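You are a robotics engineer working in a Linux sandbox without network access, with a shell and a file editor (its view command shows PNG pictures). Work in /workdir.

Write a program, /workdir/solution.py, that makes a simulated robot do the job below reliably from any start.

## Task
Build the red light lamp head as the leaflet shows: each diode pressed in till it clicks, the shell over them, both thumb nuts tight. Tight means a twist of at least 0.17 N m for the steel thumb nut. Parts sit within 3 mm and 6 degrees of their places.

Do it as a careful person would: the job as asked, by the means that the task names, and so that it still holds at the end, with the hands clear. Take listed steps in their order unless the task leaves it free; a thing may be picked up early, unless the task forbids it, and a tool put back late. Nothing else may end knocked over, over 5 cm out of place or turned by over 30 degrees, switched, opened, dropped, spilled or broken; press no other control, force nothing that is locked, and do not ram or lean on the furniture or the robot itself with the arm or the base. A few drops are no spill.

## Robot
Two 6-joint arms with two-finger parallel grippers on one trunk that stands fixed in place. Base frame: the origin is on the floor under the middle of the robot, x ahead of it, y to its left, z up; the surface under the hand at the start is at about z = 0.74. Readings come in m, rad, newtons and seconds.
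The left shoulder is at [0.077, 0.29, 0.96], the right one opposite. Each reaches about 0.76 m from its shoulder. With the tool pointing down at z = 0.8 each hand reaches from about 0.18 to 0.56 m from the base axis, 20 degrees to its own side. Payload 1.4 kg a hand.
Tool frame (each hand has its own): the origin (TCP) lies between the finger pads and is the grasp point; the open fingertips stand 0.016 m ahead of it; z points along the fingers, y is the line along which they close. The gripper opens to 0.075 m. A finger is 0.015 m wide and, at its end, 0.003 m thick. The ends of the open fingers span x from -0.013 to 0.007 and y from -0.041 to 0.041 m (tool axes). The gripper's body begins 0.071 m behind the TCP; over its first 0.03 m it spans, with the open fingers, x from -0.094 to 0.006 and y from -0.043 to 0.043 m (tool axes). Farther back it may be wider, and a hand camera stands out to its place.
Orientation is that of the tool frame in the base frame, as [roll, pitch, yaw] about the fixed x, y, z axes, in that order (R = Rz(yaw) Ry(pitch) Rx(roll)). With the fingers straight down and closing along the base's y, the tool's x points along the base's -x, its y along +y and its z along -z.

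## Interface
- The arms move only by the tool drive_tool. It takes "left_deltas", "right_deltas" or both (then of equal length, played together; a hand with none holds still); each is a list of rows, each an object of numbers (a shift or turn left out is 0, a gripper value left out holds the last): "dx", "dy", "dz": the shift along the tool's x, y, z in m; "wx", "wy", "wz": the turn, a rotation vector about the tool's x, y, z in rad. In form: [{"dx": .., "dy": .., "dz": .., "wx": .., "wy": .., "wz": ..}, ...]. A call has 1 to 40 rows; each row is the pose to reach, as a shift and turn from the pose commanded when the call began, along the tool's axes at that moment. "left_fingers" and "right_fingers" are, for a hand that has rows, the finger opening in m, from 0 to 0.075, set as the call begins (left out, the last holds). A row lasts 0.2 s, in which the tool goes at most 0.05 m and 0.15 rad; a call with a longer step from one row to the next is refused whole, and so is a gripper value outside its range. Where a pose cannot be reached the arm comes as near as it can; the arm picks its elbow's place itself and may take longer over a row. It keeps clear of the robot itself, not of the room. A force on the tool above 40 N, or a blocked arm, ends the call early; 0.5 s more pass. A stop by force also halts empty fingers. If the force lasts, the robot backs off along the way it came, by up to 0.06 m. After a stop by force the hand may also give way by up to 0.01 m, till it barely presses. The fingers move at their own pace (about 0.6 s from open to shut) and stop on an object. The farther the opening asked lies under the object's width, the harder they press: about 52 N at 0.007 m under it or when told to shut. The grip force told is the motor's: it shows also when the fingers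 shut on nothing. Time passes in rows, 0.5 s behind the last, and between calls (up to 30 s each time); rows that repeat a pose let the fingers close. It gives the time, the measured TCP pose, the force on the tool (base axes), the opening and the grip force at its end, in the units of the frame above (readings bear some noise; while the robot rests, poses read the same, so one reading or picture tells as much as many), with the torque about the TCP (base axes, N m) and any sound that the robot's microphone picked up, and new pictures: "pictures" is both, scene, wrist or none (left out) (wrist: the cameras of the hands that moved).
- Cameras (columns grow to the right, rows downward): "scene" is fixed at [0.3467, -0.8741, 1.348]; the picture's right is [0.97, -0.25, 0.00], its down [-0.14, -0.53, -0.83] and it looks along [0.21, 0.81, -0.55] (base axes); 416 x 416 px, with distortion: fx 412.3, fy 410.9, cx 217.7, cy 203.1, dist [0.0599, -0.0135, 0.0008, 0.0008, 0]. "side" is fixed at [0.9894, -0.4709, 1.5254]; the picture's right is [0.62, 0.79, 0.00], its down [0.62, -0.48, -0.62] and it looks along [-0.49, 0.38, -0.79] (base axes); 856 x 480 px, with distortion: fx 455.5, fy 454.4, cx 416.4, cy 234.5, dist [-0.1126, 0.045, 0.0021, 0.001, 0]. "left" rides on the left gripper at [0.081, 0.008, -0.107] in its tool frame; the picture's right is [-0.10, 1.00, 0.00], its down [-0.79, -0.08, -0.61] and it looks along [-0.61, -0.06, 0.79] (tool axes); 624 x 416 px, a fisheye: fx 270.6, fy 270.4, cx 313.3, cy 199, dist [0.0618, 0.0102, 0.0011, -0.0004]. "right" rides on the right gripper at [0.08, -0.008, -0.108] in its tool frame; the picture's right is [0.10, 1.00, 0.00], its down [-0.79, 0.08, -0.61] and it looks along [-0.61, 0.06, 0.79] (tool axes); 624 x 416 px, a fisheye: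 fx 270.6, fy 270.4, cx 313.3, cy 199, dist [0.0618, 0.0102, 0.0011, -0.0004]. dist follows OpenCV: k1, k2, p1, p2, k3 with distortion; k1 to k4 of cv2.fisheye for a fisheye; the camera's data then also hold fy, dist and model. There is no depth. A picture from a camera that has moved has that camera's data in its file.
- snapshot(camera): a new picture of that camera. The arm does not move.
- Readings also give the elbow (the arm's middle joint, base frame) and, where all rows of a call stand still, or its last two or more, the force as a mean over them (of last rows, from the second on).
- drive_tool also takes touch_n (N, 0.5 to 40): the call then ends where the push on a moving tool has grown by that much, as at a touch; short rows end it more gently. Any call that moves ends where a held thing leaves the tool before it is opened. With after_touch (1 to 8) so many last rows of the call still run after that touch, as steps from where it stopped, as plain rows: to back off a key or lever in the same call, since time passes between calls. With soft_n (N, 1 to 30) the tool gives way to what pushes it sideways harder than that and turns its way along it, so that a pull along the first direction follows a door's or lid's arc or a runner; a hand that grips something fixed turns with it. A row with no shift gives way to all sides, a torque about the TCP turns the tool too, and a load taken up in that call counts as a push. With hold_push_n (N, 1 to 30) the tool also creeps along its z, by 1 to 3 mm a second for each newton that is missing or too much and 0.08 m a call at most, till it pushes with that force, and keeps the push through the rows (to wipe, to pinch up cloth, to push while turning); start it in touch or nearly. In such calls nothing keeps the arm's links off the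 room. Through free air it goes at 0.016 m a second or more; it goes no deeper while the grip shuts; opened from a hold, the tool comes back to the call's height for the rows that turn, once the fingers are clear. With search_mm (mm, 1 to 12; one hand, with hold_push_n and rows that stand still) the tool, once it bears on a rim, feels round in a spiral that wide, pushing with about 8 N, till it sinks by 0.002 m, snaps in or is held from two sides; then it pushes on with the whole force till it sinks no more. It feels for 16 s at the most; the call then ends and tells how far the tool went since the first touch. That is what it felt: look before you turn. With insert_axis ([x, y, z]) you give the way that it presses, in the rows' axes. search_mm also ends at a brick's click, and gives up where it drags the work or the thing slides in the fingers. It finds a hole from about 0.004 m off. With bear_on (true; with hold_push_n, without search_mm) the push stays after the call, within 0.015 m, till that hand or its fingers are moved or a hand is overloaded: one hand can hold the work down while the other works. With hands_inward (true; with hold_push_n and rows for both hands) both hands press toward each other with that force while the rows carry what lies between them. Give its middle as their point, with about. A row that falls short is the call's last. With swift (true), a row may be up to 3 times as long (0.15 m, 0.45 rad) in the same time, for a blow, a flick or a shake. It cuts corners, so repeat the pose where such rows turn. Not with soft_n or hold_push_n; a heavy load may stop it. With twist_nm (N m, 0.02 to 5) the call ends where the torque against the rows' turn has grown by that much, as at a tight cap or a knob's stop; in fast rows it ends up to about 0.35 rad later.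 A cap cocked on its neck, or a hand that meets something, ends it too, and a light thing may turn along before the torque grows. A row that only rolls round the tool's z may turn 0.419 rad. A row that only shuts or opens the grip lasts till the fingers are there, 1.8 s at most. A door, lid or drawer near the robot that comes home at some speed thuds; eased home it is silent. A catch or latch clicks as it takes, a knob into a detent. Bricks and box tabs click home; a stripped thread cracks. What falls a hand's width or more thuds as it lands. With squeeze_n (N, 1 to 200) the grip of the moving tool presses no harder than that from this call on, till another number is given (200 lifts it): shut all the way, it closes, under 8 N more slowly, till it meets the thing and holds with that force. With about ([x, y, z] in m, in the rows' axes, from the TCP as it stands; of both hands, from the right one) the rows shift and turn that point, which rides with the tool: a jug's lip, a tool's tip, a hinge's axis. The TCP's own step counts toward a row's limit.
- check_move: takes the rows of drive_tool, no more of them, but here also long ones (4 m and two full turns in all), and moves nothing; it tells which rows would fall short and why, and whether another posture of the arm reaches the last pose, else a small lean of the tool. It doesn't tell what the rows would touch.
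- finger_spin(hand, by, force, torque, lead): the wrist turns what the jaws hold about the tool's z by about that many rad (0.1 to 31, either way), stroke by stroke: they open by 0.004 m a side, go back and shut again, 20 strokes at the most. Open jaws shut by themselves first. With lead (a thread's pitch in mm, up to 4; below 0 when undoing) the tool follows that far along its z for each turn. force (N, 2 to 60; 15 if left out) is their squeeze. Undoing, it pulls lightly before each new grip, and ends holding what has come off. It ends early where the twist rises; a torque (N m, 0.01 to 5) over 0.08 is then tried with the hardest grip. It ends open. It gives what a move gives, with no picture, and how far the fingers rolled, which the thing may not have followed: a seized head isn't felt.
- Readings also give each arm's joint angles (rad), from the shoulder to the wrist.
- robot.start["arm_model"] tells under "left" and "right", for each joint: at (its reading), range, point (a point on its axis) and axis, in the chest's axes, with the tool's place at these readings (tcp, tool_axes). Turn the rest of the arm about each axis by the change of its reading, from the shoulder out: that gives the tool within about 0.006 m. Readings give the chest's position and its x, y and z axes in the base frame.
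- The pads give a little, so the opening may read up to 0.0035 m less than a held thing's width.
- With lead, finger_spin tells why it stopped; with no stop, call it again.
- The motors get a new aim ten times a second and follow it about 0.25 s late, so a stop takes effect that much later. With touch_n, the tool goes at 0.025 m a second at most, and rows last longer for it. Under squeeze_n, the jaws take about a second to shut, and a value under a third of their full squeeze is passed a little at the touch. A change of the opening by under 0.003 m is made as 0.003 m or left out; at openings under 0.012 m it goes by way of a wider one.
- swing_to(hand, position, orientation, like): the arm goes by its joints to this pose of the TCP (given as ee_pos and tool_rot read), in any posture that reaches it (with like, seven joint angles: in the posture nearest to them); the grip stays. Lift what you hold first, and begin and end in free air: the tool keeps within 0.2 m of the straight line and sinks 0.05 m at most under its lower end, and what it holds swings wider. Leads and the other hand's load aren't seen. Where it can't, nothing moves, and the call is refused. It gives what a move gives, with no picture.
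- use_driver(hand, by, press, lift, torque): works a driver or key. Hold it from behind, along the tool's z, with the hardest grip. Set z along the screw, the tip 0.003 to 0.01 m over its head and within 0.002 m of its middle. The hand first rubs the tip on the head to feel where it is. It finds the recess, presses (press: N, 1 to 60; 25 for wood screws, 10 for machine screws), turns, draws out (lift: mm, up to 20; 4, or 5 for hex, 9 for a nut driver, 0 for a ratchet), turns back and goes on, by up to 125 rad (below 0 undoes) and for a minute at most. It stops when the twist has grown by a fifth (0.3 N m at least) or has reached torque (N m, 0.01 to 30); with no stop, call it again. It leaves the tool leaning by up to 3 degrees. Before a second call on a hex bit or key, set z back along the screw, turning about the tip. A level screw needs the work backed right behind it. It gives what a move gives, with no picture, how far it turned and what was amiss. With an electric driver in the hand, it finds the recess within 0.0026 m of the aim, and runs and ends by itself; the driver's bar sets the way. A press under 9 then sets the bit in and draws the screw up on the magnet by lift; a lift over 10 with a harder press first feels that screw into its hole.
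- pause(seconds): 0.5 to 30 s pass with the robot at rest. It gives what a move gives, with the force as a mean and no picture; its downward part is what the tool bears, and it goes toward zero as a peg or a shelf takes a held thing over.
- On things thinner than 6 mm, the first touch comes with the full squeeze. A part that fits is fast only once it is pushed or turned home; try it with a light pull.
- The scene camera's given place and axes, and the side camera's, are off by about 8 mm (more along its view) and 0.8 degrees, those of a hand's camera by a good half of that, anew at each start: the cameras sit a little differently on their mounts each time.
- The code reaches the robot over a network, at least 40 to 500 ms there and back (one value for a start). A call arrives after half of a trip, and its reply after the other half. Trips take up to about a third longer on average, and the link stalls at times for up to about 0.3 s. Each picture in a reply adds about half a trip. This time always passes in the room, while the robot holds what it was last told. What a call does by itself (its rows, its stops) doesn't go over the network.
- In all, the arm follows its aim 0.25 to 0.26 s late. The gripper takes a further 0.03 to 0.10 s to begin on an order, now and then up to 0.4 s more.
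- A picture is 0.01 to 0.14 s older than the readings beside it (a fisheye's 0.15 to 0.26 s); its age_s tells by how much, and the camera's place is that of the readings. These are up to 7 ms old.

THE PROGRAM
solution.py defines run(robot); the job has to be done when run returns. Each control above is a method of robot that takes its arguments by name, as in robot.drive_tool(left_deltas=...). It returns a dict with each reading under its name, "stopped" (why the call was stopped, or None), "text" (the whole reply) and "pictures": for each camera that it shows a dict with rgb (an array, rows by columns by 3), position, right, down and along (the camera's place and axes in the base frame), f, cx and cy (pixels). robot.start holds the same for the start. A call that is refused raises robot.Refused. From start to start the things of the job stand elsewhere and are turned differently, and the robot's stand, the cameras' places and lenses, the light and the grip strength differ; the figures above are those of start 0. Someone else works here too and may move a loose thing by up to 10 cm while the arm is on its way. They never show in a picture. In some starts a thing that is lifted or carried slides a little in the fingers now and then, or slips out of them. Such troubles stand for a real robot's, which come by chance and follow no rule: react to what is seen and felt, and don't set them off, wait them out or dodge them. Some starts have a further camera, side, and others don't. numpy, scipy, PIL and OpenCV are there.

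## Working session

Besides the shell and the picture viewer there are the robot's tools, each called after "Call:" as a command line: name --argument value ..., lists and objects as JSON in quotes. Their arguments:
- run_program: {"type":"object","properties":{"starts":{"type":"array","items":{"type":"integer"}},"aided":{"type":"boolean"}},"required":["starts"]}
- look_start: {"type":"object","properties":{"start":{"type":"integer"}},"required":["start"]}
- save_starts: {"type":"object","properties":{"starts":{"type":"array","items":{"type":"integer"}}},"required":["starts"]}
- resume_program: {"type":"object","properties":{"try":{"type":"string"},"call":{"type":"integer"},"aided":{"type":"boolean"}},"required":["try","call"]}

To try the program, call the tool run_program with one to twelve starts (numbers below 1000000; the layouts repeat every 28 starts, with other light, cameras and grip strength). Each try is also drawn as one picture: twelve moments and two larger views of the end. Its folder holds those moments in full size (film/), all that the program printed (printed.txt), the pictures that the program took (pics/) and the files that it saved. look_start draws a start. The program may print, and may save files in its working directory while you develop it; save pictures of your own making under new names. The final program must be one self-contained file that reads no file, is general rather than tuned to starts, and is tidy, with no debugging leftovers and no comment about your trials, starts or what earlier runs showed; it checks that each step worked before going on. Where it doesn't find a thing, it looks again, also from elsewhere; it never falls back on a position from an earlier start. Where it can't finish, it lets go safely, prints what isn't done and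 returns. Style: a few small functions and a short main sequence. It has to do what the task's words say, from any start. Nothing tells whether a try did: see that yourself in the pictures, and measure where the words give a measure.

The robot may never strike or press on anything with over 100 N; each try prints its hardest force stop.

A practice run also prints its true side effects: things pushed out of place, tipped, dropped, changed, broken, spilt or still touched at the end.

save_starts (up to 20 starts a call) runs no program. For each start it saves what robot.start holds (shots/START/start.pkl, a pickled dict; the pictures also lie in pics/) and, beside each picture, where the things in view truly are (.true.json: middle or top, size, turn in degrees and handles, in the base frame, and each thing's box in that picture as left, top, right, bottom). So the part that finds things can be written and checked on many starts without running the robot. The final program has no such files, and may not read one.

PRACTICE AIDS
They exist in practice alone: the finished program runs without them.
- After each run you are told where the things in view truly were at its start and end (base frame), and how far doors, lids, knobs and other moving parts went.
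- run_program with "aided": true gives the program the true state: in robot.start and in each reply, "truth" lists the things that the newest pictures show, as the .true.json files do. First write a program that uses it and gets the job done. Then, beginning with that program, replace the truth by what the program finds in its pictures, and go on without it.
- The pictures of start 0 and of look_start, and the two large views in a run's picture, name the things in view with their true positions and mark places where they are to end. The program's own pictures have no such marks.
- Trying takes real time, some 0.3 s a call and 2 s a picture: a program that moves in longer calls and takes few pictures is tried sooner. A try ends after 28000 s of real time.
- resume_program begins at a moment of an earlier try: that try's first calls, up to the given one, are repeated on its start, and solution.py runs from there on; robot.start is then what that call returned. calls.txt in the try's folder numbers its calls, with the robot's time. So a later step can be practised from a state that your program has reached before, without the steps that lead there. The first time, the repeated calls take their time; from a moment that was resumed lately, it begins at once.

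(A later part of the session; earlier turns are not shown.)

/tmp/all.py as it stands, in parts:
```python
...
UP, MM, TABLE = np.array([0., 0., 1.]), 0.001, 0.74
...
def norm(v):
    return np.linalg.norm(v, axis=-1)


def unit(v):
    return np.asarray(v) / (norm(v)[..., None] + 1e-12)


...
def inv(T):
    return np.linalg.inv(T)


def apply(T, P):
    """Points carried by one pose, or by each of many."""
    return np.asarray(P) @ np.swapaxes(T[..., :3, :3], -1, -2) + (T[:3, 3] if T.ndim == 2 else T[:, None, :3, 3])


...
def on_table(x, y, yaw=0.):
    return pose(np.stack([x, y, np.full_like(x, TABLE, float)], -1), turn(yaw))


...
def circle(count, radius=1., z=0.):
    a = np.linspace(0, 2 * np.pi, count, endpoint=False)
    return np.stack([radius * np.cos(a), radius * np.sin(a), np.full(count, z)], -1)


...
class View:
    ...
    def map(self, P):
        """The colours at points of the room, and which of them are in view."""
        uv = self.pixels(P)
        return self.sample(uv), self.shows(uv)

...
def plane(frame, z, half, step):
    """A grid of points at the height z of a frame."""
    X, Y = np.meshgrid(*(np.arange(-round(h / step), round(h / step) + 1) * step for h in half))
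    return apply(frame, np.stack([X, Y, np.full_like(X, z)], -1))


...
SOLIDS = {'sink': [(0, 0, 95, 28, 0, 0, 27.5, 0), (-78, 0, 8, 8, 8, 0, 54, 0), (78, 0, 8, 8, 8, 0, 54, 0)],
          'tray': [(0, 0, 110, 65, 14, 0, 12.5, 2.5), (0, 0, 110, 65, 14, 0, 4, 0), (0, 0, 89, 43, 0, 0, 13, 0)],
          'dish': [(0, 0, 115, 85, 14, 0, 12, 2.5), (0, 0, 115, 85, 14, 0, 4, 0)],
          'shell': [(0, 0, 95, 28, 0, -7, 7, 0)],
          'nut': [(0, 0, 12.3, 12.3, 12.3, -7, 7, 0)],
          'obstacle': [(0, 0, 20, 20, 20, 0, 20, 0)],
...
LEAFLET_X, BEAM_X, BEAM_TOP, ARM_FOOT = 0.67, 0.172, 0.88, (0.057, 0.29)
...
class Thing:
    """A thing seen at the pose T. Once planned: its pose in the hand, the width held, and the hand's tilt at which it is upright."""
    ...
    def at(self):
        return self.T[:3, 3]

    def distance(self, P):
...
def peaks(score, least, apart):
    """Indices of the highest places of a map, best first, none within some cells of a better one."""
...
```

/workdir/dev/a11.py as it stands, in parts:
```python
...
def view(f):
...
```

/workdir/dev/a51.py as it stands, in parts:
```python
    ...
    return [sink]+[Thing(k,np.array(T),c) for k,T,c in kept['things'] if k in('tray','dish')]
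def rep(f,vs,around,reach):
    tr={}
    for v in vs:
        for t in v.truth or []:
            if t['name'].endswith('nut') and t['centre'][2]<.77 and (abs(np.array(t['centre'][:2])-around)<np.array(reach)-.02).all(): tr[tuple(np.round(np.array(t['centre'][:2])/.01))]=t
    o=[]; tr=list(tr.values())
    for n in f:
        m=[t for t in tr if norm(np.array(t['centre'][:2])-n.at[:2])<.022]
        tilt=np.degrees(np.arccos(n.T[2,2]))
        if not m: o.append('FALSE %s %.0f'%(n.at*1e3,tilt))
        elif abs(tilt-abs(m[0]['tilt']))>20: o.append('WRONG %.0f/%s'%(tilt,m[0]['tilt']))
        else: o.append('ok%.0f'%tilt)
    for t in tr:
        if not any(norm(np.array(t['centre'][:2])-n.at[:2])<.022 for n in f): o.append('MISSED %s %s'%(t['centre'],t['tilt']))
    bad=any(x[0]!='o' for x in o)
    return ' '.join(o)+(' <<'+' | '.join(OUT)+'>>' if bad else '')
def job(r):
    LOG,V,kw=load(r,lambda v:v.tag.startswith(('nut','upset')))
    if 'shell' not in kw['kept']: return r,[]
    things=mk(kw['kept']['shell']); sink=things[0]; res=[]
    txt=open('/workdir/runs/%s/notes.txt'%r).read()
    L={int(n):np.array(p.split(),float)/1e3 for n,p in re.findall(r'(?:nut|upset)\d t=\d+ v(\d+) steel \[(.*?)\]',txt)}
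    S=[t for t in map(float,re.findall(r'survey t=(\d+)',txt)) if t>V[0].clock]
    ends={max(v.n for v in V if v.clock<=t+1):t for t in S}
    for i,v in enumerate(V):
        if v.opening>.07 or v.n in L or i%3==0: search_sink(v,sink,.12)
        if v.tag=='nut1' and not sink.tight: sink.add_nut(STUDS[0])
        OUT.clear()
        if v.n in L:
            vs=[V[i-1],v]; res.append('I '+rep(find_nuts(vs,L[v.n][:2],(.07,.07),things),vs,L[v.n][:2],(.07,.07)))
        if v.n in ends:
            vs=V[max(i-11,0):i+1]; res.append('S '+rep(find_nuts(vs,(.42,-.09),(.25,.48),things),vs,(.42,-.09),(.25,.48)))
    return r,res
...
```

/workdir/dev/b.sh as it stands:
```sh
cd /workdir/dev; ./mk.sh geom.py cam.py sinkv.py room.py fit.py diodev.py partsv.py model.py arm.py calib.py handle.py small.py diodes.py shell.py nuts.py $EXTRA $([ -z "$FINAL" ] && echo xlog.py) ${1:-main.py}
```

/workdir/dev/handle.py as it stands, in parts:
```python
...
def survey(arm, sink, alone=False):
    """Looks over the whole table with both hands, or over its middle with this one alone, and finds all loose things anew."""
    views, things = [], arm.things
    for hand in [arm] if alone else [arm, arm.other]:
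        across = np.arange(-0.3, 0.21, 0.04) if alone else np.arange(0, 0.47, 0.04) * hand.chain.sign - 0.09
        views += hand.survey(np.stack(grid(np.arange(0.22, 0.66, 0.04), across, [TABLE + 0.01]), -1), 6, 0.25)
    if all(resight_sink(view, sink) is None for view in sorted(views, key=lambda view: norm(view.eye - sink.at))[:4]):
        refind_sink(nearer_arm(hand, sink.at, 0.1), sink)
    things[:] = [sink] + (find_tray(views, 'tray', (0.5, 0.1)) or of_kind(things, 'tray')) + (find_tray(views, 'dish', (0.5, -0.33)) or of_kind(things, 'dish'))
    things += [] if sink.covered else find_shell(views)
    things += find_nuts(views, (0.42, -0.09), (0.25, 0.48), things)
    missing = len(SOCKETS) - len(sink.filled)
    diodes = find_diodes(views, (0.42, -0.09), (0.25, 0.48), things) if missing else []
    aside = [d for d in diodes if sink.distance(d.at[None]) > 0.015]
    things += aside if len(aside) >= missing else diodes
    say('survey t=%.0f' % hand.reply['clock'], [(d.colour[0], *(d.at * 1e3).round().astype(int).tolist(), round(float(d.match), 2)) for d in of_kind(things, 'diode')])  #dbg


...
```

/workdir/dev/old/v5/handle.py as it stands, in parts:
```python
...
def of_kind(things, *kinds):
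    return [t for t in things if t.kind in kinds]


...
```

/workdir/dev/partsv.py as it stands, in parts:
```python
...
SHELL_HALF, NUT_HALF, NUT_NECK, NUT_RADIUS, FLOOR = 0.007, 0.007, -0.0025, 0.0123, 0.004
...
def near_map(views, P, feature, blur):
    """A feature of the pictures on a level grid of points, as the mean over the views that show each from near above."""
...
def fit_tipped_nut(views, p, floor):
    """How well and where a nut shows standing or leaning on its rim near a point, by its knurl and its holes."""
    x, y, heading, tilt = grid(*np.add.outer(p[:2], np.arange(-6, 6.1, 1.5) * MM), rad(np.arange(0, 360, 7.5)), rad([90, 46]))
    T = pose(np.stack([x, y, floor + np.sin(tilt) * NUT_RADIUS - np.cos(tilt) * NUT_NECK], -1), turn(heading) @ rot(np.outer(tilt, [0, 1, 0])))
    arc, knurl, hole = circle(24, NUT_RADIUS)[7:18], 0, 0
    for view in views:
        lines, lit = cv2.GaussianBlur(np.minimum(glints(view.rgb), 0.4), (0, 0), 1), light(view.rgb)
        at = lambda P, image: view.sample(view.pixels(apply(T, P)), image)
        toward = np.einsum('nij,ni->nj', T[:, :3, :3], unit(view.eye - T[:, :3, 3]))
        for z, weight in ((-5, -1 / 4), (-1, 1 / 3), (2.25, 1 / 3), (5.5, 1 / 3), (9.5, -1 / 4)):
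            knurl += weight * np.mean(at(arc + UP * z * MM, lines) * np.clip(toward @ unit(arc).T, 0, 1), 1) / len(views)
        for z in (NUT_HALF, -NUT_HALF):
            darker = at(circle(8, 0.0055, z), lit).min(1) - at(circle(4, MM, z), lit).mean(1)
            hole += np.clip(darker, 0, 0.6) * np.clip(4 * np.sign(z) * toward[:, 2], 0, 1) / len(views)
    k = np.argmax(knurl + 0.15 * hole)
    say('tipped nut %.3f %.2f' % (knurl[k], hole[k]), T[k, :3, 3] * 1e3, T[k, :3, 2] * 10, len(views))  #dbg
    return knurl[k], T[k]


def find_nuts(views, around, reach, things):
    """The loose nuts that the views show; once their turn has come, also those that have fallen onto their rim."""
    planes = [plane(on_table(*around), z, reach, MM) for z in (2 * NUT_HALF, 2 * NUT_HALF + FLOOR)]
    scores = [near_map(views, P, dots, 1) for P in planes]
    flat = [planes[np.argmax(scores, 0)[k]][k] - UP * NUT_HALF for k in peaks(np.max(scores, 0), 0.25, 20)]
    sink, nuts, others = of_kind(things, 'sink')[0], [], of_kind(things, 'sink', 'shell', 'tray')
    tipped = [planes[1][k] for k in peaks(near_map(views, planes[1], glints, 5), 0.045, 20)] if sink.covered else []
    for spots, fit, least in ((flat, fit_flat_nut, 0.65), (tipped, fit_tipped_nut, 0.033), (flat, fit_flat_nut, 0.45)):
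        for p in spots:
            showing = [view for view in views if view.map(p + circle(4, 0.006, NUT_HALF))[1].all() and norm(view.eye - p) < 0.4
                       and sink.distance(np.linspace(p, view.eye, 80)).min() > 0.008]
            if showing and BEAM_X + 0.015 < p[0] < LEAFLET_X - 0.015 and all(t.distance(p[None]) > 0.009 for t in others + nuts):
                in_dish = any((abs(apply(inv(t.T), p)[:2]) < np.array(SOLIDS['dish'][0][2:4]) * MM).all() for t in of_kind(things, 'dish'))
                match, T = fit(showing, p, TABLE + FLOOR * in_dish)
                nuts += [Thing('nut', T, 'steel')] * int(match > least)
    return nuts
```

```bash
cd /workdir/dev && python3 - <<'E'
s=open('partsv.py').read()
s=s.replace('''    return knurl[k], T[k]
''','''    return min(knurl[k] / (0.07 if hole[k] > 0.08 else 0.14), 0.7), T[k]
''')
a=s.index("def find_nuts(")
s=s[:a]+'''def find_nuts(views, around, reach, things, least=0.45):
    """The loose nuts that match at least so well; once their turn has come, also those that have fallen onto their rim."""
    planes = [plane(on_table(*around), z, reach, MM) for z in (2 * NUT_HALF, 2 * NUT_HALF + FLOOR)]
    scores, sink = [near_map(views, P, dots, 1) for P in planes], of_kind(things, 'sink')[0]
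    spots = [(planes[np.argmax(scores, 0)[k]][k] - UP * NUT_HALF, fit_flat_nut) for k in peaks(np.max(scores, 0), 0.25, 20)]
    if sink.covered:
        spots += [(planes[1][k], fit_tipped_nut) for k in peaks(near_map(views, planes[1], glints, 5), 0.045, 20)]
    found, nuts = [], []
    for p, fit in spots:
        ray = lambda view: p + np.outer(np.arange(-0.03, 0.1, 0.003), unit(view.eye - p))
        showing = [view for view in views if view.map(p + circle(4, 0.006, NUT_HALF))[1].all() and norm(view.eye - p) < 0.4
                   and sink.distance(ray(view)).min() > 0.008]
        free = all(t.distance(p[None]) > 0.009 for t in of_kind(things, 'shell', 'tray'))
        if showing and free and BEAM_X + 0.015 < p[0] < LEAFLET_X - 0.015:
            in_dish = any((abs(apply(inv(t.T), p)[:2]) < np.array(SOLIDS['dish'][0][2:4]) * MM).all() for t in of_kind(things, 'dish'))
            found.append(fit(showing, p, TABLE + FLOOR * in_dish))
    for match, T in sorted(found, key=lambda f: -f[0]):
        if match > least and all(norm(T[:2, 3] - nut.at[:2]) > 0.019 for nut in nuts):
            nuts.append(Thing('nut', T, 'steel', match))
    return nuts
'''
open('partsv.py','w').write(s)
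s=open('handle.py').read()
s=s.replace("things += find_nuts(views, (0.42, -0.09), (0.25, 0.48), things)","things += find_nuts(views, (0.42, -0.09), (0.25, 0.48), things, 0.18 if sink.covered else 0.45)")
open('handle.py','w').write(s)
s=open('a51.py').read()
a=s.index('def rep('); b=s.index('def job(')
s=s[:a]+'''TR=[]
def rep(f,vs,around,reach):
    o=[]
    for n in f:
        m=[t for c,t in TR if norm(np.array(t['centre'][:2])-n.at[:2])<.02 and abs(c-vs[-1].clock)<400]
        tilt=np.degrees(np.arccos(n.T[2,2]))
        tag='' if any(abs(tilt-abs(t['tilt']))<20 for t in m) else 'WRONG' if m else 'FALSE%s'%(n.at[:2]*1e3).astype(int)
        o.append('%s%.0f:%.2f'%(tag,tilt,n.match))
    return ' '.join(o)
'''+s[b:]
s=s.replace("    txt=open(","    TR[:]=[(v.clock,t) for v in V for t in v.truth or [] if t['name'].endswith('nut') and t['centre'][2]<.77]\n    txt=open(")
s=s.replace("(.25,.48),things),vs","(.25,.48),things,.18),vs")
open('a51.py','w').write(s)
E
timeout 570 python3 a51.py 039 2>&1 | cut -c1-1100
```

```text
039_start17 I 0:0.96 ; I 0:0.96 ; I 0:0.99 ; I FALSE[ 341 -140]0:0.98 WRONG180:0.98 ; S WRONG180:0.93 90:0.47 FALSE[ 612 -296]46:0.24 FALSE[ 614 -264]46:0.23 ; I WRONG180:0.98 ; I 90:0.70 90:0.67 ; I 0:0.96 ; I 0:0.97 ; S 90:0.70 ; I 90:0.70 ; I 0:0.96
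039_start18 I 0:0.98 ; I 0:0.98 ; I 0:0.96 ; I FALSE[ 320 -220]180:0.97 FALSE[ 340 -159]0:0.93 ; S FALSE[ 321 -220]180:0.91 90:0.70 ; I FALSE[ 321 -220]180:0.95 90:0.70 ; I FALSE[ 278 -159]0:0.96 FALSE[ 320 -219]180:0.94 ; I FALSE[ 319 -219]180:0.98 FALSE[ 339 -158]0:0.96 ; I FALSE[ 320 -219]180:0.97 ; I 90:0.70 ; I 0:0.96
039_start20 I 0:0.85 ; I 0:0.83 ; I 180:0.82 ; I 90:0.70 ; I 0:0.80 ; S 0:0.87 FALSE[187 360]46:0.23 WRONG46:0.23 FALSE[190 331]46:0.22 ; I 0:0.76 ; I 0:0.94 90:0.47 ; S WRONG46:0.32 ; S 90:0.52 FALSE[185  73]46:0.32 ; S 90:0.63 ; S 90:0.50 ; S 90:0.19 ; S WRONG46:0.31 FALSE[184   7]46:0.19 ; S 90:0.26 ; S 90:0.24 ; S 90:0.46 FALSE[ 269 -121]46:0.23 FALSE[195 349]46:0.22 ; S 90:0.48 ; S 90:0.20 ; S 90:0.29 ; S 90:0.27 ; S 90:0.56 ; S 90:0.29 ; S 90:0.37 ; S WRONG46:0.23 ; S 90:0.30 ; S WRONG46:0.22 ; S 90:0.57 FALSE[ 450 -145]46:0.25 ; S 90:0.47 ; S 90:0.58 ; S FALSE[183 367]46:0.27 90:0.25 FALSE[182  40]46:0.24 ; S 90:0.25 ; S FALSE[188 351]46:0.30 90:0.30 ; S WRONG46:0.26 ; S WRONG46:0.26 ; S 90:0.58 ; S 90:0.28 ; S 90:0.54
039_start21 I 0:0.85 ; I 0:0.94 ; I 0:0.92 ; I 0:0.97 180:0.96 ; S 180:0.95 90:0.70 FALSE[ 605 -215]90:0.34 ; I 90:0.70 ; I 180:0.98 0:0.98 ; I 180:0.96 ; I 90:0.70 ; I 0:0.94
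039_start22 I 0:0.98 ; I 0:0.95 ; I 0:0.94 ; I FALSE[ 300 -259]0:0.97 WRONG180:0.89 ; S WRONG180:0.85 90:0.65 FALSE[ 382 -260]90:0.33 FALSE[ 567 -412]46:0.26 FALSE[ 385 -387]90:0.26 ; I WRONG180:0.96 90:0.70 ; I 90:0.70 90:0.70 ; I 0:0.92 90:0.61 ; I 90:0.70 ; I 0:0.94 ; I 0:0.98 ; I 0:0.99
039_start25 I 0:0.92 ; I 0:0.98 ; I 0:0.96 ; I 0:0.91 ; I FALSE[ 299 -260]0:0.98 WRONG180:0.95 ; S WRONG180:0.93 90:0.70 FALSE[ 596 -337]90:0.41 ; I WRONG180:0.95 90:0.46 ; I 90:0.70 90:0.68 ; I 0:0.98 ; I 90:0.70 ; I 0:0.99
039_start26 I 0:0.83 ; I 0:0.97 ; I 0:0.83 ; I 0:0.93 180:0.84 ; S 180:0.87 90:0.67 FALSE[ 619 -310]90:0.34 FALSE[ 623 -278]90:0.31 ; I 90:0.70 ; S 180:0.83 FALSE[ 616 -393]46:0.28 WRONG46:0.18 ; I 180:0.82 ; I 90:0.62 ; I 0:0.92 ; S 180:0.94 ; I 180:0.82 ; I 90:0.70 ; I 0:0.99
039_start27 I 0:0.87 ; I 0:0.98 ; I 0:0.94 ; I 0:0.98 180:0.95 ; S 180:0.89 90:0.70 ; I 180:0.97 90:0.70 ; I 90:0.70 90:0.70 ; I 0:0.98 90:0.70 ; I 90:0.70 ; I 0:0.99
039_start44 I 0:0.98 ; I 0:0.97 ; I 0:0.97 ; I 180:0.98 0:0.93 ; S 180:0.97 90:0.70 FALSE[ 388 -391]90:0.21 ; I 180:0.97 ; I 90:0.70 ; I 0:0.98 ; I 90:0.70 ; I 0:0.95 FALSE[ 282 -128]90:0.61
039_start56 I 0:0.96 ; I 0:0.97 ; I 0:0.96 ; I 180:0.99 0:0.95 ; S 180:0.98 90:0.70 ; I 180:0.97 90:0.70 ; I 90:0.70 90:0.59 ; I 0:0.92 90:0.70 ; I 90:0.70 ; I 0:0.94
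```

```bash
cd /workdir/dev && FINAL=1 ./b.sh && wc ../solution.py && grep -n "dbg\|say(\|TAG\|truth\|VIEWS\|print" ../solution.py; python3 -m pyflakes ../solution.py 2>&1 | head; cat arm.py calib.py model.py
```

```text
built 1847
 1847 12580 92235 ../solution.py
1845:        print('Not done: %s. Still to fit: %d diodes, %d shell, %d nuts.' % (reason, len(SOCKETS) - len(sink.filled), not sink.covered, len(STUDS) - sink.tight))
python3.13: No module named pyflakes
from model import *

# ---------------------------------------------------------------- moving and looking

class Arm:
    """One arm, moved and read in true poses, among the known things."""

    def __init__(self, robot, side, things):
        self.robot, self.side, self.things, self.model = robot, side, things, ArmModel(robot.start, side)
        self.chain, self.other, self.parked, self.held, self.clicks = self.model.chain, None, False, None, 0
        self.q = self.chain.solve(read_pose(robot.start, side))[0]
        self.note(robot.start)
        self.aim = self.read

    def note(self, reply):
        self.reply, self.read = reply, read_pose(reply, self.side)
        motors = self.chain.solve(self.read)[0]
        self.q = np.clip(self.q, motors - self.model.PLAY, motors + self.model.PLAY)
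        self.opening, self.clicks = reply[self.side + '_opening'], self.clicks + ('snap' in reply['text'])
        self.torque = reply[self.side + '_moment'][2]
        self.force, self.moment = np.array(reply[self.side + '_ft_force']), np.array(reply[self.side + '_moment'])  #dbg
        trace(self, reply)  #dbg
        return reply

    @property
    def T(self):
        return self.model.tool(self.q)

    def drive(self, aims, fingers=None, pace=0.04, **options):
        """Sends poses in the motors' own terms, with further rows between those that lie far apart."""
        if fingers is not None:
            options[self.side + '_fingers'] = float(np.clip(fingers, 0, OPEN))
        way = []
        for start, goal in zip([self.aim] + aims, aims):
            step = untwist(inv(start) @ goal)
            n = int(max(norm(step[:3]) / pace, norm(step[3:]) / 0.135)) + 1
            way += [start @ twist(step * k / n) for k in range(1, n + 1)]
        for rows in (way[k:k + 40] for k in range(0, len(way), 40)):
            options[self.side + '_deltas'] = [dict(zip(('dx', 'dy', 'dz', 'wx', 'wy', 'wz'), untwist(inv(self.aim) @ T).tolist())) for T in rows]
            reply, self.aim = self.note(self.robot.drive_tool(**options)), rows[-1]
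            if reply['stopped'] or 'hold_push_n' in options:
                self.aim = self.read
                break
        return reply

    def follow(self, poses, **options):
        return self.drive([self.chain.fk(self.model.joints(T)) for T in poses], **options)

    def move(self, T, pace=0.015, **options):
        return self.follow([T, T], pace=pace, **options)

    def push(self, force, **options):
        """Presses downward, and keeps pressing."""
        return self.drive([self.aim] * 7, hold_push_n=force, **options)

    def rise(self, height, **options):
        return self.drive([shifted(self.aim, UP * height)] * 2, pace=0.008, **options)

    def catch_up(self):
        """In free air, draws what is known of the commanded pose toward the readings; tells whether it was far off."""
        lag = untwist(inv(self.aim) @ self.read)
        far = norm(lag[:3]) > 0.006 or norm(lag[3:]) > 0.02
        self.aim = self.aim @ twist(lag * (1 if far else 0.25))
        return far

    def gaps(self, poses, points, enough=0.03, without=()):
        """The clearance of points of the hand, and of the wrist's motor, at each of the poses."""
        things = [t for t in self.things if t not in without]
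        return np.minimum(clearance(things, poses, points, enough), clearance(things, self.chain.hub(poses), HOUSING, enough))

    def arch(self, goal):
        """Poses on the way by the joints to a goal, with the shoulder or the elbow lifted enough to pass the things."""
        start, points, s = self.chain.solve(self.aim)[0], hand_points(self.opening), np.linspace(0, 1, 25)
        points = np.r_[points, apply(self.held.grasp, self.held.corners(8))] if self.held else points
        true = lambda q: self.model.tool(np.clip(q, *self.chain.range.T))
        ways = []
        for lift, joint in [(0, 1), *((lift, joint) for lift in (0.05, 0.1, 0.17, 0.27, 0.4) for joint in (1, 2))]:
            way = start + np.outer(s, goal - start) - np.outer(abs(np.sin(np.pi * s)) ** 0.7, np.eye(6)[joint] * lift)
            gaps = self.gaps(np.array([true(q) for q in way]), points)
            spare = (gaps - np.minimum(0.024, np.minimum(gaps[0] + 0.08 * s, gaps[-1] + 0.08 * (1 - s)))).min()
            ways.append((-spare, len(ways), way))
            if spare > -0.002:
                break
        if min(ways)[0] > 0.008: say('   tight way', min(ways)[:2])  #dbg
        return np.clip(min(ways)[2], *self.chain.range.T)

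    def travel(self, T, **options):
        """Goes to a pose in free air, with the other arm out of the way."""
        self.other.park()
        self.parked = False
        self.swing(T, **options)

    def park(self):
        if not self.parked:
            self.swing(pose([0.22, 0.43 * self.chain.sign, 0.95], facing(0)))
            self.parked = True

    def swing(self, T, **options):
        """Goes to a pose in an arch, and once more if the arm ends elsewhere."""
        self.catch_up()
        for _ in range(2):
            way = self.arch(self.model.joints(T))
            poses = [self.chain.fk(q) for q in way]
            steps = np.array([untwist(inv(a) @ b) for a, b in zip(poses, poses[1:])])
            rows = np.r_[0, np.cumsum(np.maximum(norm(steps[:, :3]) / 0.03, norm(steps[:, 3:]) / 0.12) + 0.01)]
            at = np.r_[np.linspace(0, rows[-1], int(rows[-1]) + 2)[1:], rows[-1]]
            self.drive([self.chain.fk(q) for q in np.transpose([np.interp(at, rows, q) for q in way.T])], **options)
            if self.reply['stopped']:
                self.rise(0.05)
            elif not self.catch_up():
                break
            say('   travel missed', (self.T[:3, 3] - T[:3, 3]) * 1e3, T[:3, 3] * 1e3, np.degrees(way[-1]))  #dbg

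    def settle(self, T, within=0.0007, tries=5):
        """Works off what the joints' friction leaves of the way to T."""
        for _ in range(tries):
            miss = T[:3, 3] - self.T[:3, 3]
            if norm(miss) < within:
                break
            self.drive([shifted(self.aim, 0.5 * np.clip(miss, -0.004, 0.004))])

    def grip(self, opening, **options):
        return self.drive([self.aim] * 3, opening, **options)

    def look(self):
        reply = self.robot.snapshot(camera=self.side)
        view = View(reply['pictures'][self.side])
        view.q, view.T = self.q, self.T @ self.model.mount()
        view.hide(apply(inv(self.model.mount()), P) for P in hand_outlines(self.opening))
        trace_view(view, reply, self)  #dbg
        return view

    def outward(self, P):
        """The heading from the shoulder to points."""
        return np.arctan2(P[..., 1] - self.chain.base[1], P[..., 0] - self.chain.base[0])

    def rate(self, poses, points, wanted, without=()):
        """A cost of each pose, for nearness to the joints' limits and for less than the wanted clearance."""
        room, cost = self.model.room(poses), np.full(len(poses), np.inf)
        reached = room > 0.03
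        gaps = self.gaps(poses[reached], points, wanted, without)
        cost[reached] = np.where(gaps > wanted / 8, 4 * (1 - gaps / wanted) ** 2, np.inf)
        return cost + 4 * np.maximum(0.25 - room, 0) + 9 * self.model.doubt(poses)

    def choose(self, poses, cost, further):
        """The index of the pose that costs least, or None; further rates some of them, given by their indices."""
        cost = cost + 0.12 * abs(self.chain.solve(poses)[0] - self.q).max(-1) + np.random.uniform(0, 0.1, len(poses))
        order = np.argsort(np.where(self.model.room(poses) > 0.03, cost, np.inf))
        best = np.inf, -1
        for some in (order[k:k + 300] for k in range(0, len(order), 300)):
            if cost[some[0]] >= best[0]:
                break
            best = min(best, *zip(cost[some] + further(some), some))
        self.cost = best[0]  #dbg
        return best[1] if np.isfinite(best[0]) else None

    def look_at(self, points, earlier=(), near=0.15):
        """A picture that adds as much as may be to what the earlier ones show of the points, from about so near."""
        points, count = np.reshape(points, (-1, 3)), 2500
        heading, tilt, x, z = np.random.uniform([-np.pi, -0.5, -0.5, 0.85], [np.pi, 0.75, -0.1, 1.6], (count, 4)).T
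        R, eye = facing(heading, tilt), self.model.mount()[:3, 3]
        sight = eye + unit(np.stack([x - 0.15, 0 * x, 1 + 0 * x], -1)) * (z * near)[:, None]
        poses = pose(points[np.random.randint(len(points), size=count)] - np.einsum('nij,nj->ni', R, sight), R)
        cameras, lens = poses @ self.model.mount(), self.model.lens
        lens.hide(apply(inv(self.model.mount()), P) for P in hand_outlines(OPEN + 0.002) + hand_outlines(OPEN - 0.025))
        away = cameras[:, None, :3, 3] - points
        gain = lens.shows(lens.lens(apply(inv(cameras), points))) * worth(away, near)
        for view in earlier:
            alike = np.clip(np.sum(unit(away) * unit(view.eye - points), -1), 0.5, 1)
            gain *= 1 - view.shows(view.pixels(points)) * np.sqrt(worth(view.eye - points, near)) * 0.95 * alike
        cost = 4 - 4 * gain.sum(1) / (gain.sum(1).max() + 1e-9) + 12 * self.model.doubt(poses)
        k = self.choose(poses, cost, lambda k: self.rate(poses[k], hand_points(OPEN), 0.03))
        if k is None:
            raise Stuck('the hand finds no place to look from')
        self.travel(poses[k], fingers=OPEN)
        return self.look()

    def survey(self, points, count, near):
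        views = []
        for _ in range(count):
            views.append(self.look_at(points, views, near))
        return views


def worth(away, near):
    """How good a look at a point is from a camera that lies so far away from it."""
    return np.minimum(near / norm(away), 1) ** 1.5 * np.clip((unit(away)[..., 2] - 0.4) * 4, 0, 1)
from arm import *

# ---------------------------------------------------------------- step 1: find the heat sink, and calibrate on it

def spot_sink(robot, arms, sink):
    """Finds the sink's rough place in whichever cameras show it; tells whether any did."""
    for arm in arms:
        arm.park()
    views = [View(robot.snapshot(camera=name)['pictures'][name]) for name in robot.start['pictures'] if name in ('scene', 'side')]
    found = [find_rectangle([view], green, BOARD_HALF, BOARD_TOP, (0.45, -0.1), (0.2, 0.3)) for view in views + [arm.look() for arm in arms]]
    found = [S for score, S in sorted(found, key=lambda f: -f[0]) if score > 0.45]
    sink.T = min(found, key=lambda S: sum(norm(S[:3, 3] - other[:3, 3]) for other in found), default=sink.T)
    return bool(found)


def calibration_poses(arm, S, count):
    """Poses as unlike as may be from which the hand's camera sees the sink; none if the arm has to stretch for them."""
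    heading, tilt, roll = (np.random.uniform(-1, 1, (20000, 3)) * [3.1, 0.9, 0.25]).T
    T = pose(S[:3, 3] + np.random.uniform([-0.22, -0.2, 0.095], [0.2, 0.2, 0.17], (20000, 3)),
             facing(heading, tilt) @ rot(np.outer(roll, [1, 0, 0])))
    camera, q = T @ arm.model.nominal_mount, arm.chain.solve(T)[0]
    hand, seen = apply(T, np.r_[BODY, [[0, 0, 0]]]), apply(inv(camera), apply(S, SOCKETS))
    good = (arm.model.room(T) > 0.1) & (q[:, 2] > 1) & (hand[..., 2].min(1) > TABLE + 0.09) & (hand[..., 0].max(1) < 0.6) \
        & (norm(seen).max(1) < 0.32) & (abs(arm.model.lens.lens(seen) - [312, 95]) < [170, 70]).all((1, 2)) \
        & (unit(camera[:, :3, 3] - S[:3, 3])[:, 2] > 0.45)
    good[good] = clearance([], T[good], hand_points(OPEN)) > 0.025
    found, chosen = q[good], [arm.q]
    arm.good = found  #dbg
    for _ in range(count * (len(found) > 120)):
        chosen.append(found[norm((found[:, None] - chosen) * [2, 2, 1.5, 1, 1, 0.6]).min(1).argmax()])
    return [arm.chain.fk(q) for q in sorted(chosen[1:], key=lambda q: q[5])]


def sight_sink(arm, S):
    """Pictures of the sink for the calibration; the first set also shows where the fingers are."""
    views = []
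    for T in calibration_poses(arm, S, 5 if arm.model.sightings else 9):
        arm.travel(T, fingers=OPEN)
        views.append(arm.look())
    if views and not arm.model.sightings:
        arm.model.fingers = find_fingers(views, arm.model.nominal_mount, arm.opening)
    return views


def sightings_in(views, model, places, within):
    """What the views show of the sink near the last of its places."""
    S, sightings = places[-1], []
    for view in views:
        view.T = model.tool(view.q) @ model.mount()
        rough = find_rectangle([view], green, BOARD_HALF, BOARD_TOP, S[:2, 3], (0.04, 0.04))[1] if within > 0.02 else S
        found = track_sink(view, nearer_twin(rough, S))
        if found and norm(found[0][:3, 3] - S[:3, 3]) < within and norm(untwist(inv(S) @ found[0])[3:]) < 5 * within:
            sightings.append(model.sighting(view.q, inv(view.T) @ found[0], found[1], len(places) - 1))
    return sightings


def calibrate_arms(arms, sink, find):
    """Learns from many pictures of the sink, which find locates, how the hands that reach it and their cameras truly stand."""
    models = [arm.model for arm in arms]
    before = [(model.x, model.sightings) for model in models]
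    for _ in range(4):
        if not find():
            continue
        views, places = [sight_sink(arm, sink.T) for arm in arms], sink.places + [sink.T]
        for within in (0.07, 0.012, 0.004):
            new = [sightings_in(own, model, places, within) for own, model in zip(views, models)]
            for model, (_, earlier), added in zip(models, before, new):
                model.sightings = earlier + added
            places = calibrate(models, places)
        say('cal t=%.0f' % arms[0].reply['clock'], [(len(a.good), len(v), len(n), round(float(a.model.misses(a.model.x, places).std()), 2)) for a, v, n in zip(arms, views, new)], places[-1][:2, 3] * 1e3, np.degrees(yaw_of(places[-1])))  #dbg
        if any(new) and all(len(added) >= 0.6 * len(own) and model.misses(model.x, places).std() < 1.6 for model, own, added in zip(models, views, new)):
            sink.T, sink.places = places[-1], places
            return
        for model, state in zip(models, before):
            model.x, model.sightings = state
    raise Stuck('the heat sink was not found')
from room import *

# ---------------------------------------------------------------- the arms' geometry and its calibration

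def read_pose(reply, side):
    return pose(reply[side + '_ee_pos'], Rotation.from_euler('xyz', reply[side + '_tool_rot']).as_matrix())


class Chain:
    """Forward and inverse kinematics of one arm."""
    UPPER, FORE, WRIST, REACH_OUT = 0.264, np.array([0.245, 0.06]), 0.074, 0.02
    TOOL = np.array([0.044, 0, 0.1662])
    FLIP = np.diag([-1., 1, -1])

    def __init__(self, start, side):
        model = start['arm_model'][side]
        self.sign = 1 if side == 'left' else -1
        self.range = np.delete(np.array(model['range']), 2, 0)
        self.base = np.array(start['chest position']) + np.array(model['point'][0]) * [1, 1, 0]

    def frames(self, q):
        """Points on the joints' axes, the axes, and the tool's pose."""
        s = self.sign
        R1 = rot([0, 0, -s * q[0]])
        shoulder = self.base + R1[:, 0] * self.REACH_OUT
        elbow = shoulder + R1 @ [np.sin(q[1]), 0, np.cos(q[1])] * self.UPPER
        wrist = elbow + R1 @ rot([0, q[1] + q[2] - np.pi / 2, 0]) @ [self.FORE[0], 0, self.FORE[1]]
        R4 = R1 @ rot([0, q[1] + q[2] + q[3] - np.pi, 0])
        hub = wrist - R4[:, 2] * self.WRIST
        R6 = R4 @ rot([s * (q[4] - np.pi / 2), 0, 0]) @ rot([0, 0, s * q[5]]) @ self.FLIP
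        points = np.array([self.base, shoulder, elbow, wrist, hub, hub])
        axes = np.array([-s * UP, R1[:, 1], R1[:, 1], R1[:, 1], s * R4[:, 0], -s * R6[:, 2]])
        return points, axes, pose(hub + R6 @ self.TOOL, R6)

    def fk(self, q):
        return self.frames(q)[2]

    def solve(self, T):
        """Joint angles for poses (..., 4, 4), and how far the elbow stays from straight (negative: out of reach)."""
        s, R = self.sign, T[..., :3, :3]
        hub = T[..., :3, 3] - R @ self.TOOL - self.base
        yaw = np.arctan2(hub[..., 1], hub[..., 0])
        c, n = np.cos(yaw)[..., None], np.sin(yaw)[..., None]
        M = R @ self.FLIP
        M0, M1, M2 = c * M[..., 0, :] + n * M[..., 1, :], c * M[..., 1, :] - n * M[..., 0, :], M[..., 2, :]
        pitch = np.arctan2(M0[..., 2], M2[..., 2])
        swing, roll = -np.arcsin(np.clip(M1[..., 2], -1, 1)), np.arctan2(M1[..., 0], M1[..., 1])
        x = np.hypot(hub[..., 0], hub[..., 1]) - self.REACH_OUT + self.WRIST * np.sin(pitch)
        z = hub[..., 2] + self.WRIST * np.cos(pitch)
        fore = np.hypot(*self.FORE)
        cos = (x * x + z * z - self.UPPER ** 2 - fore ** 2) / (2 * self.UPPER * fore)
        bend = np.arccos(np.clip(cos, -1, 1))
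        q2 = np.arctan2(x, z) - np.arctan2(fore * np.sin(bend), self.UPPER + fore * np.cos(bend))
        q3 = bend + np.arctan2(self.FORE[1], self.FORE[0])
        q = np.stack([-s * yaw, q2, q3, pitch + np.pi - q2 - q3, np.pi / 2 + s * swing, s * roll], -1)
        return q, np.where(cos < 1, bend - 0.2, 1 - cos - 0.2)

    def hub(self, T):
        """The poses of the wrist's hub, with x along its motor, for poses of the tool."""
        return T @ pose(-self.TOOL, turn(np.pi + self.sign * self.solve(T)[0][..., 5]))


def finger_outline(opening):
    """Points on the outline of the fingertips as their own camera sees it, with the outline's direction and side."""
    corners = np.array([[6.5, 7, -8], [6.5, 2.7, 16], [6.5, 0, 16], [-4.7, 0, 16], [-22.9, 0.3, -4]]) / 1000 + [0, opening / 2, 0]
    rows = [((a + t * (b - a)) * [1, s, 1], unit(b - a) * [1, s, 1], s) for s in (-1, 1)
            for a, b, n in zip(corners, corners[1:], (8, 2, 5, 6)) for t in np.linspace(0.2, 0.8, n)]
    return [np.array(column) for column in zip(*rows)]


def find_fingers(views, mount, opening):
    """Points of the fingers' outline, the pixels where they show, and the outline's normals there."""
    view, grey = views[0], np.percentile([v.rgb.mean(-1) for v in views], 70, axis=0).astype(np.float32)
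    P, along, side = finger_outline(opening)

    def outline(shift):
        Q = apply(inv(mount @ pose(shift)), P)
        uv = view.lens(Q)
        return uv, unit(view.lens(Q + 1e-4 * along @ mount[:3, :3]) - uv) @ [[0, 1], [-1, 0]] * side[:, None]

    slides, best = np.stack(np.meshgrid(np.arange(-26, 27), np.arange(-26, 27)), -1).reshape(-1, 1, 2), (-np.inf, None)
    for depth in np.arange(-0.015, 0.0151, 0.003):
        uv, normal = outline([0, 0, depth])
        score = (view.sample(uv + slides + 1.5 * normal, grey) - view.sample(uv + slides - 1.2 * normal, grey)).sum(1)
        best = max(best, (score.max(), [*(-slides[score.argmax(), 0] * 0.148 / view.f), depth]))
    shift, offsets = best[1], np.arange(-3, 3.1, 0.25)
    for _ in range(3):
        uv, normal = outline(shift)
        lines = cv2.GaussianBlur(view.sample(uv[:, None] + offsets[:, None] * normal[:, None], grey), (0, 1), 2)
        found = uv + normal * (offsets[0] + 0.25 * (peak(lines[:, 2:] - lines[:, :-2]) + 1))[:, None]
        shift = gauss_newton(lambda x: np.sum((outline(x)[0] - found) * normal, 1), shift, 3, 0.4)[0]
    return P, found, normal


class ArmModel:
    """Where the fingers and the camera truly are for given joint readings.

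    Its unknowns x: the joints' zeros (6), the camera's seat (6), the joints' give (4), the shoulder's place and lean (5).
    """
    MASSES = np.array([1.47, 0.98, 0.47, 0.4, 0.7])
    GUESS = np.r_[np.zeros(12), 0.0006, 0.0016, 0.007, 0.012, np.zeros(5)]
    SPREAD = np.r_[[0.03] * 6, [0.004] * 3, [0.006] * 3, 0.0003, 0.0004, 0.0015, 0.003, 0.012, 0.004, 0.005, 0.006, 0.012]
    PLAY = np.array([0.0016, 0.0004, 0, 0, 0.0004, 0])

    def __init__(self, start, side):
        self.chain, self.x, self.lens = Chain(start, side), self.GUESS.copy(), View(start['pictures'][side])
        self.nominal_mount = inv(read_pose(start, side)) @ self.lens.T
        self.fingers, self.sightings = None, []

    def load(self, q):
        """The torque of the arm's weight at joints 2 to 5."""
        P, A, T = self.chain.frames(q)
        centres = np.r_[(P[1:4] + P[2:5]) / 2, P[4:5], apply(T, [[-0.035, 0, -0.09]])]
        return np.array([9.81 * self.MASSES[j - 1:] @ (centres[j - 1:] - P[j]) @ np.cross(A[j], UP) for j in range(1, 5)])

    def bend(self, load, x):
        return x[:6] + np.r_[0, x[12:16] * load, 0]

    def shoulder(self, x):
        return pose(self.chain.base) @ twist(np.r_[x[16:21], 0]) @ pose(-self.chain.base)

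    def tool(self, q):
        return self.shoulder(self.x) @ self.chain.fk(q + self.bend(self.load(q), self.x))

    def mount(self, x=None):
        return self.nominal_mount @ twist((self.x if x is None else x)[6:12])

    def joints(self, T):
        """The joint readings at which the tool truly is at T."""
        q = self.chain.solve(inv(self.shoulder(self.x)) @ T)[0]
        return q - self.bend(self.load(q - self.x[:6]), self.x)

    def room(self, T):
        """How far poses (..., 4, 4) stay from the joints' limits; negative where they are out of reach."""
        q, stretch = self.chain.solve(inv(self.shoulder(self.x)) @ T)
        q = q - self.x[:6]
        return np.minimum(stretch - self.x[2], np.minimum(q - self.chain.range[:, 0], self.chain.range[:, 1] - q).min(-1))

    def doubt(self, T):
        """How far the elbow is opened toward full stretch, where the model is not to be trusted."""
        return np.maximum(1.1 - self.chain.solve(inv(self.shoulder(self.x)) @ T)[0][..., 2], 0)

    def sighting(self, q, seen, weight, place):
        """What the calibration needs of the sink's pose in the camera's frame, as seen at joint readings q."""
        axes = self.chain.frames(q)
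        camera = axes[2] @ self.nominal_mount @ seen
        play = np.vstack([camera[:3, :3].T @ np.cross(axes[1], camera[:3, 3] - axes[0]).T, camera[:3, :3].T @ axes[1].T])
        spread = np.linalg.inv(weight.T @ weight) * 3 + play @ play.T * 0.0007 ** 2 + np.diag([0.0002] * 3 + [0.001] * 3) ** 2
        return q, self.load(q), inv(seen), np.linalg.inv(np.linalg.cholesky(spread)), place

    def misses(self, x, places):
        mount, back = self.mount(x), inv(self.shoulder(x))
        rows = [W @ untwist(unseen @ inv(self.chain.fk(q + self.bend(load, x)) @ mount) @ back @ places[k]) for q, load, unseen, W, k in self.sightings]
        if self.fingers:
            P, uv, normal = self.fingers
            rows.append(np.sum((self.lens.lens(apply(inv(mount), P)) - uv) * normal, 1) / 0.4)
        return np.concatenate(rows + [(x - self.GUESS) / self.SPREAD])


def calibrate(models, places):
    """Fits the arms' errors and the places where the sink stood to all sightings of it."""
    n = len(ArmModel.GUESS)
    first = np.ravel([[S[0, 3], S[1, 3], yaw_of(S)] for S in places])
    stands = lambda x: on_table(*x[n * len(models):].reshape(-1, 3).T)
    misses = lambda x: np.concatenate([m.misses(x[n * k:n * k + n], stands(x)) for k, m in enumerate(models)] + [x[n * len(models):] - first])
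    x = gauss_newton(misses, np.concatenate([m.x for m in models] + [first]), 3, 3)[0]
    for k, m in enumerate(models):
        m.x = x[n * k:n * k + n]
    return list(stands(x))
```

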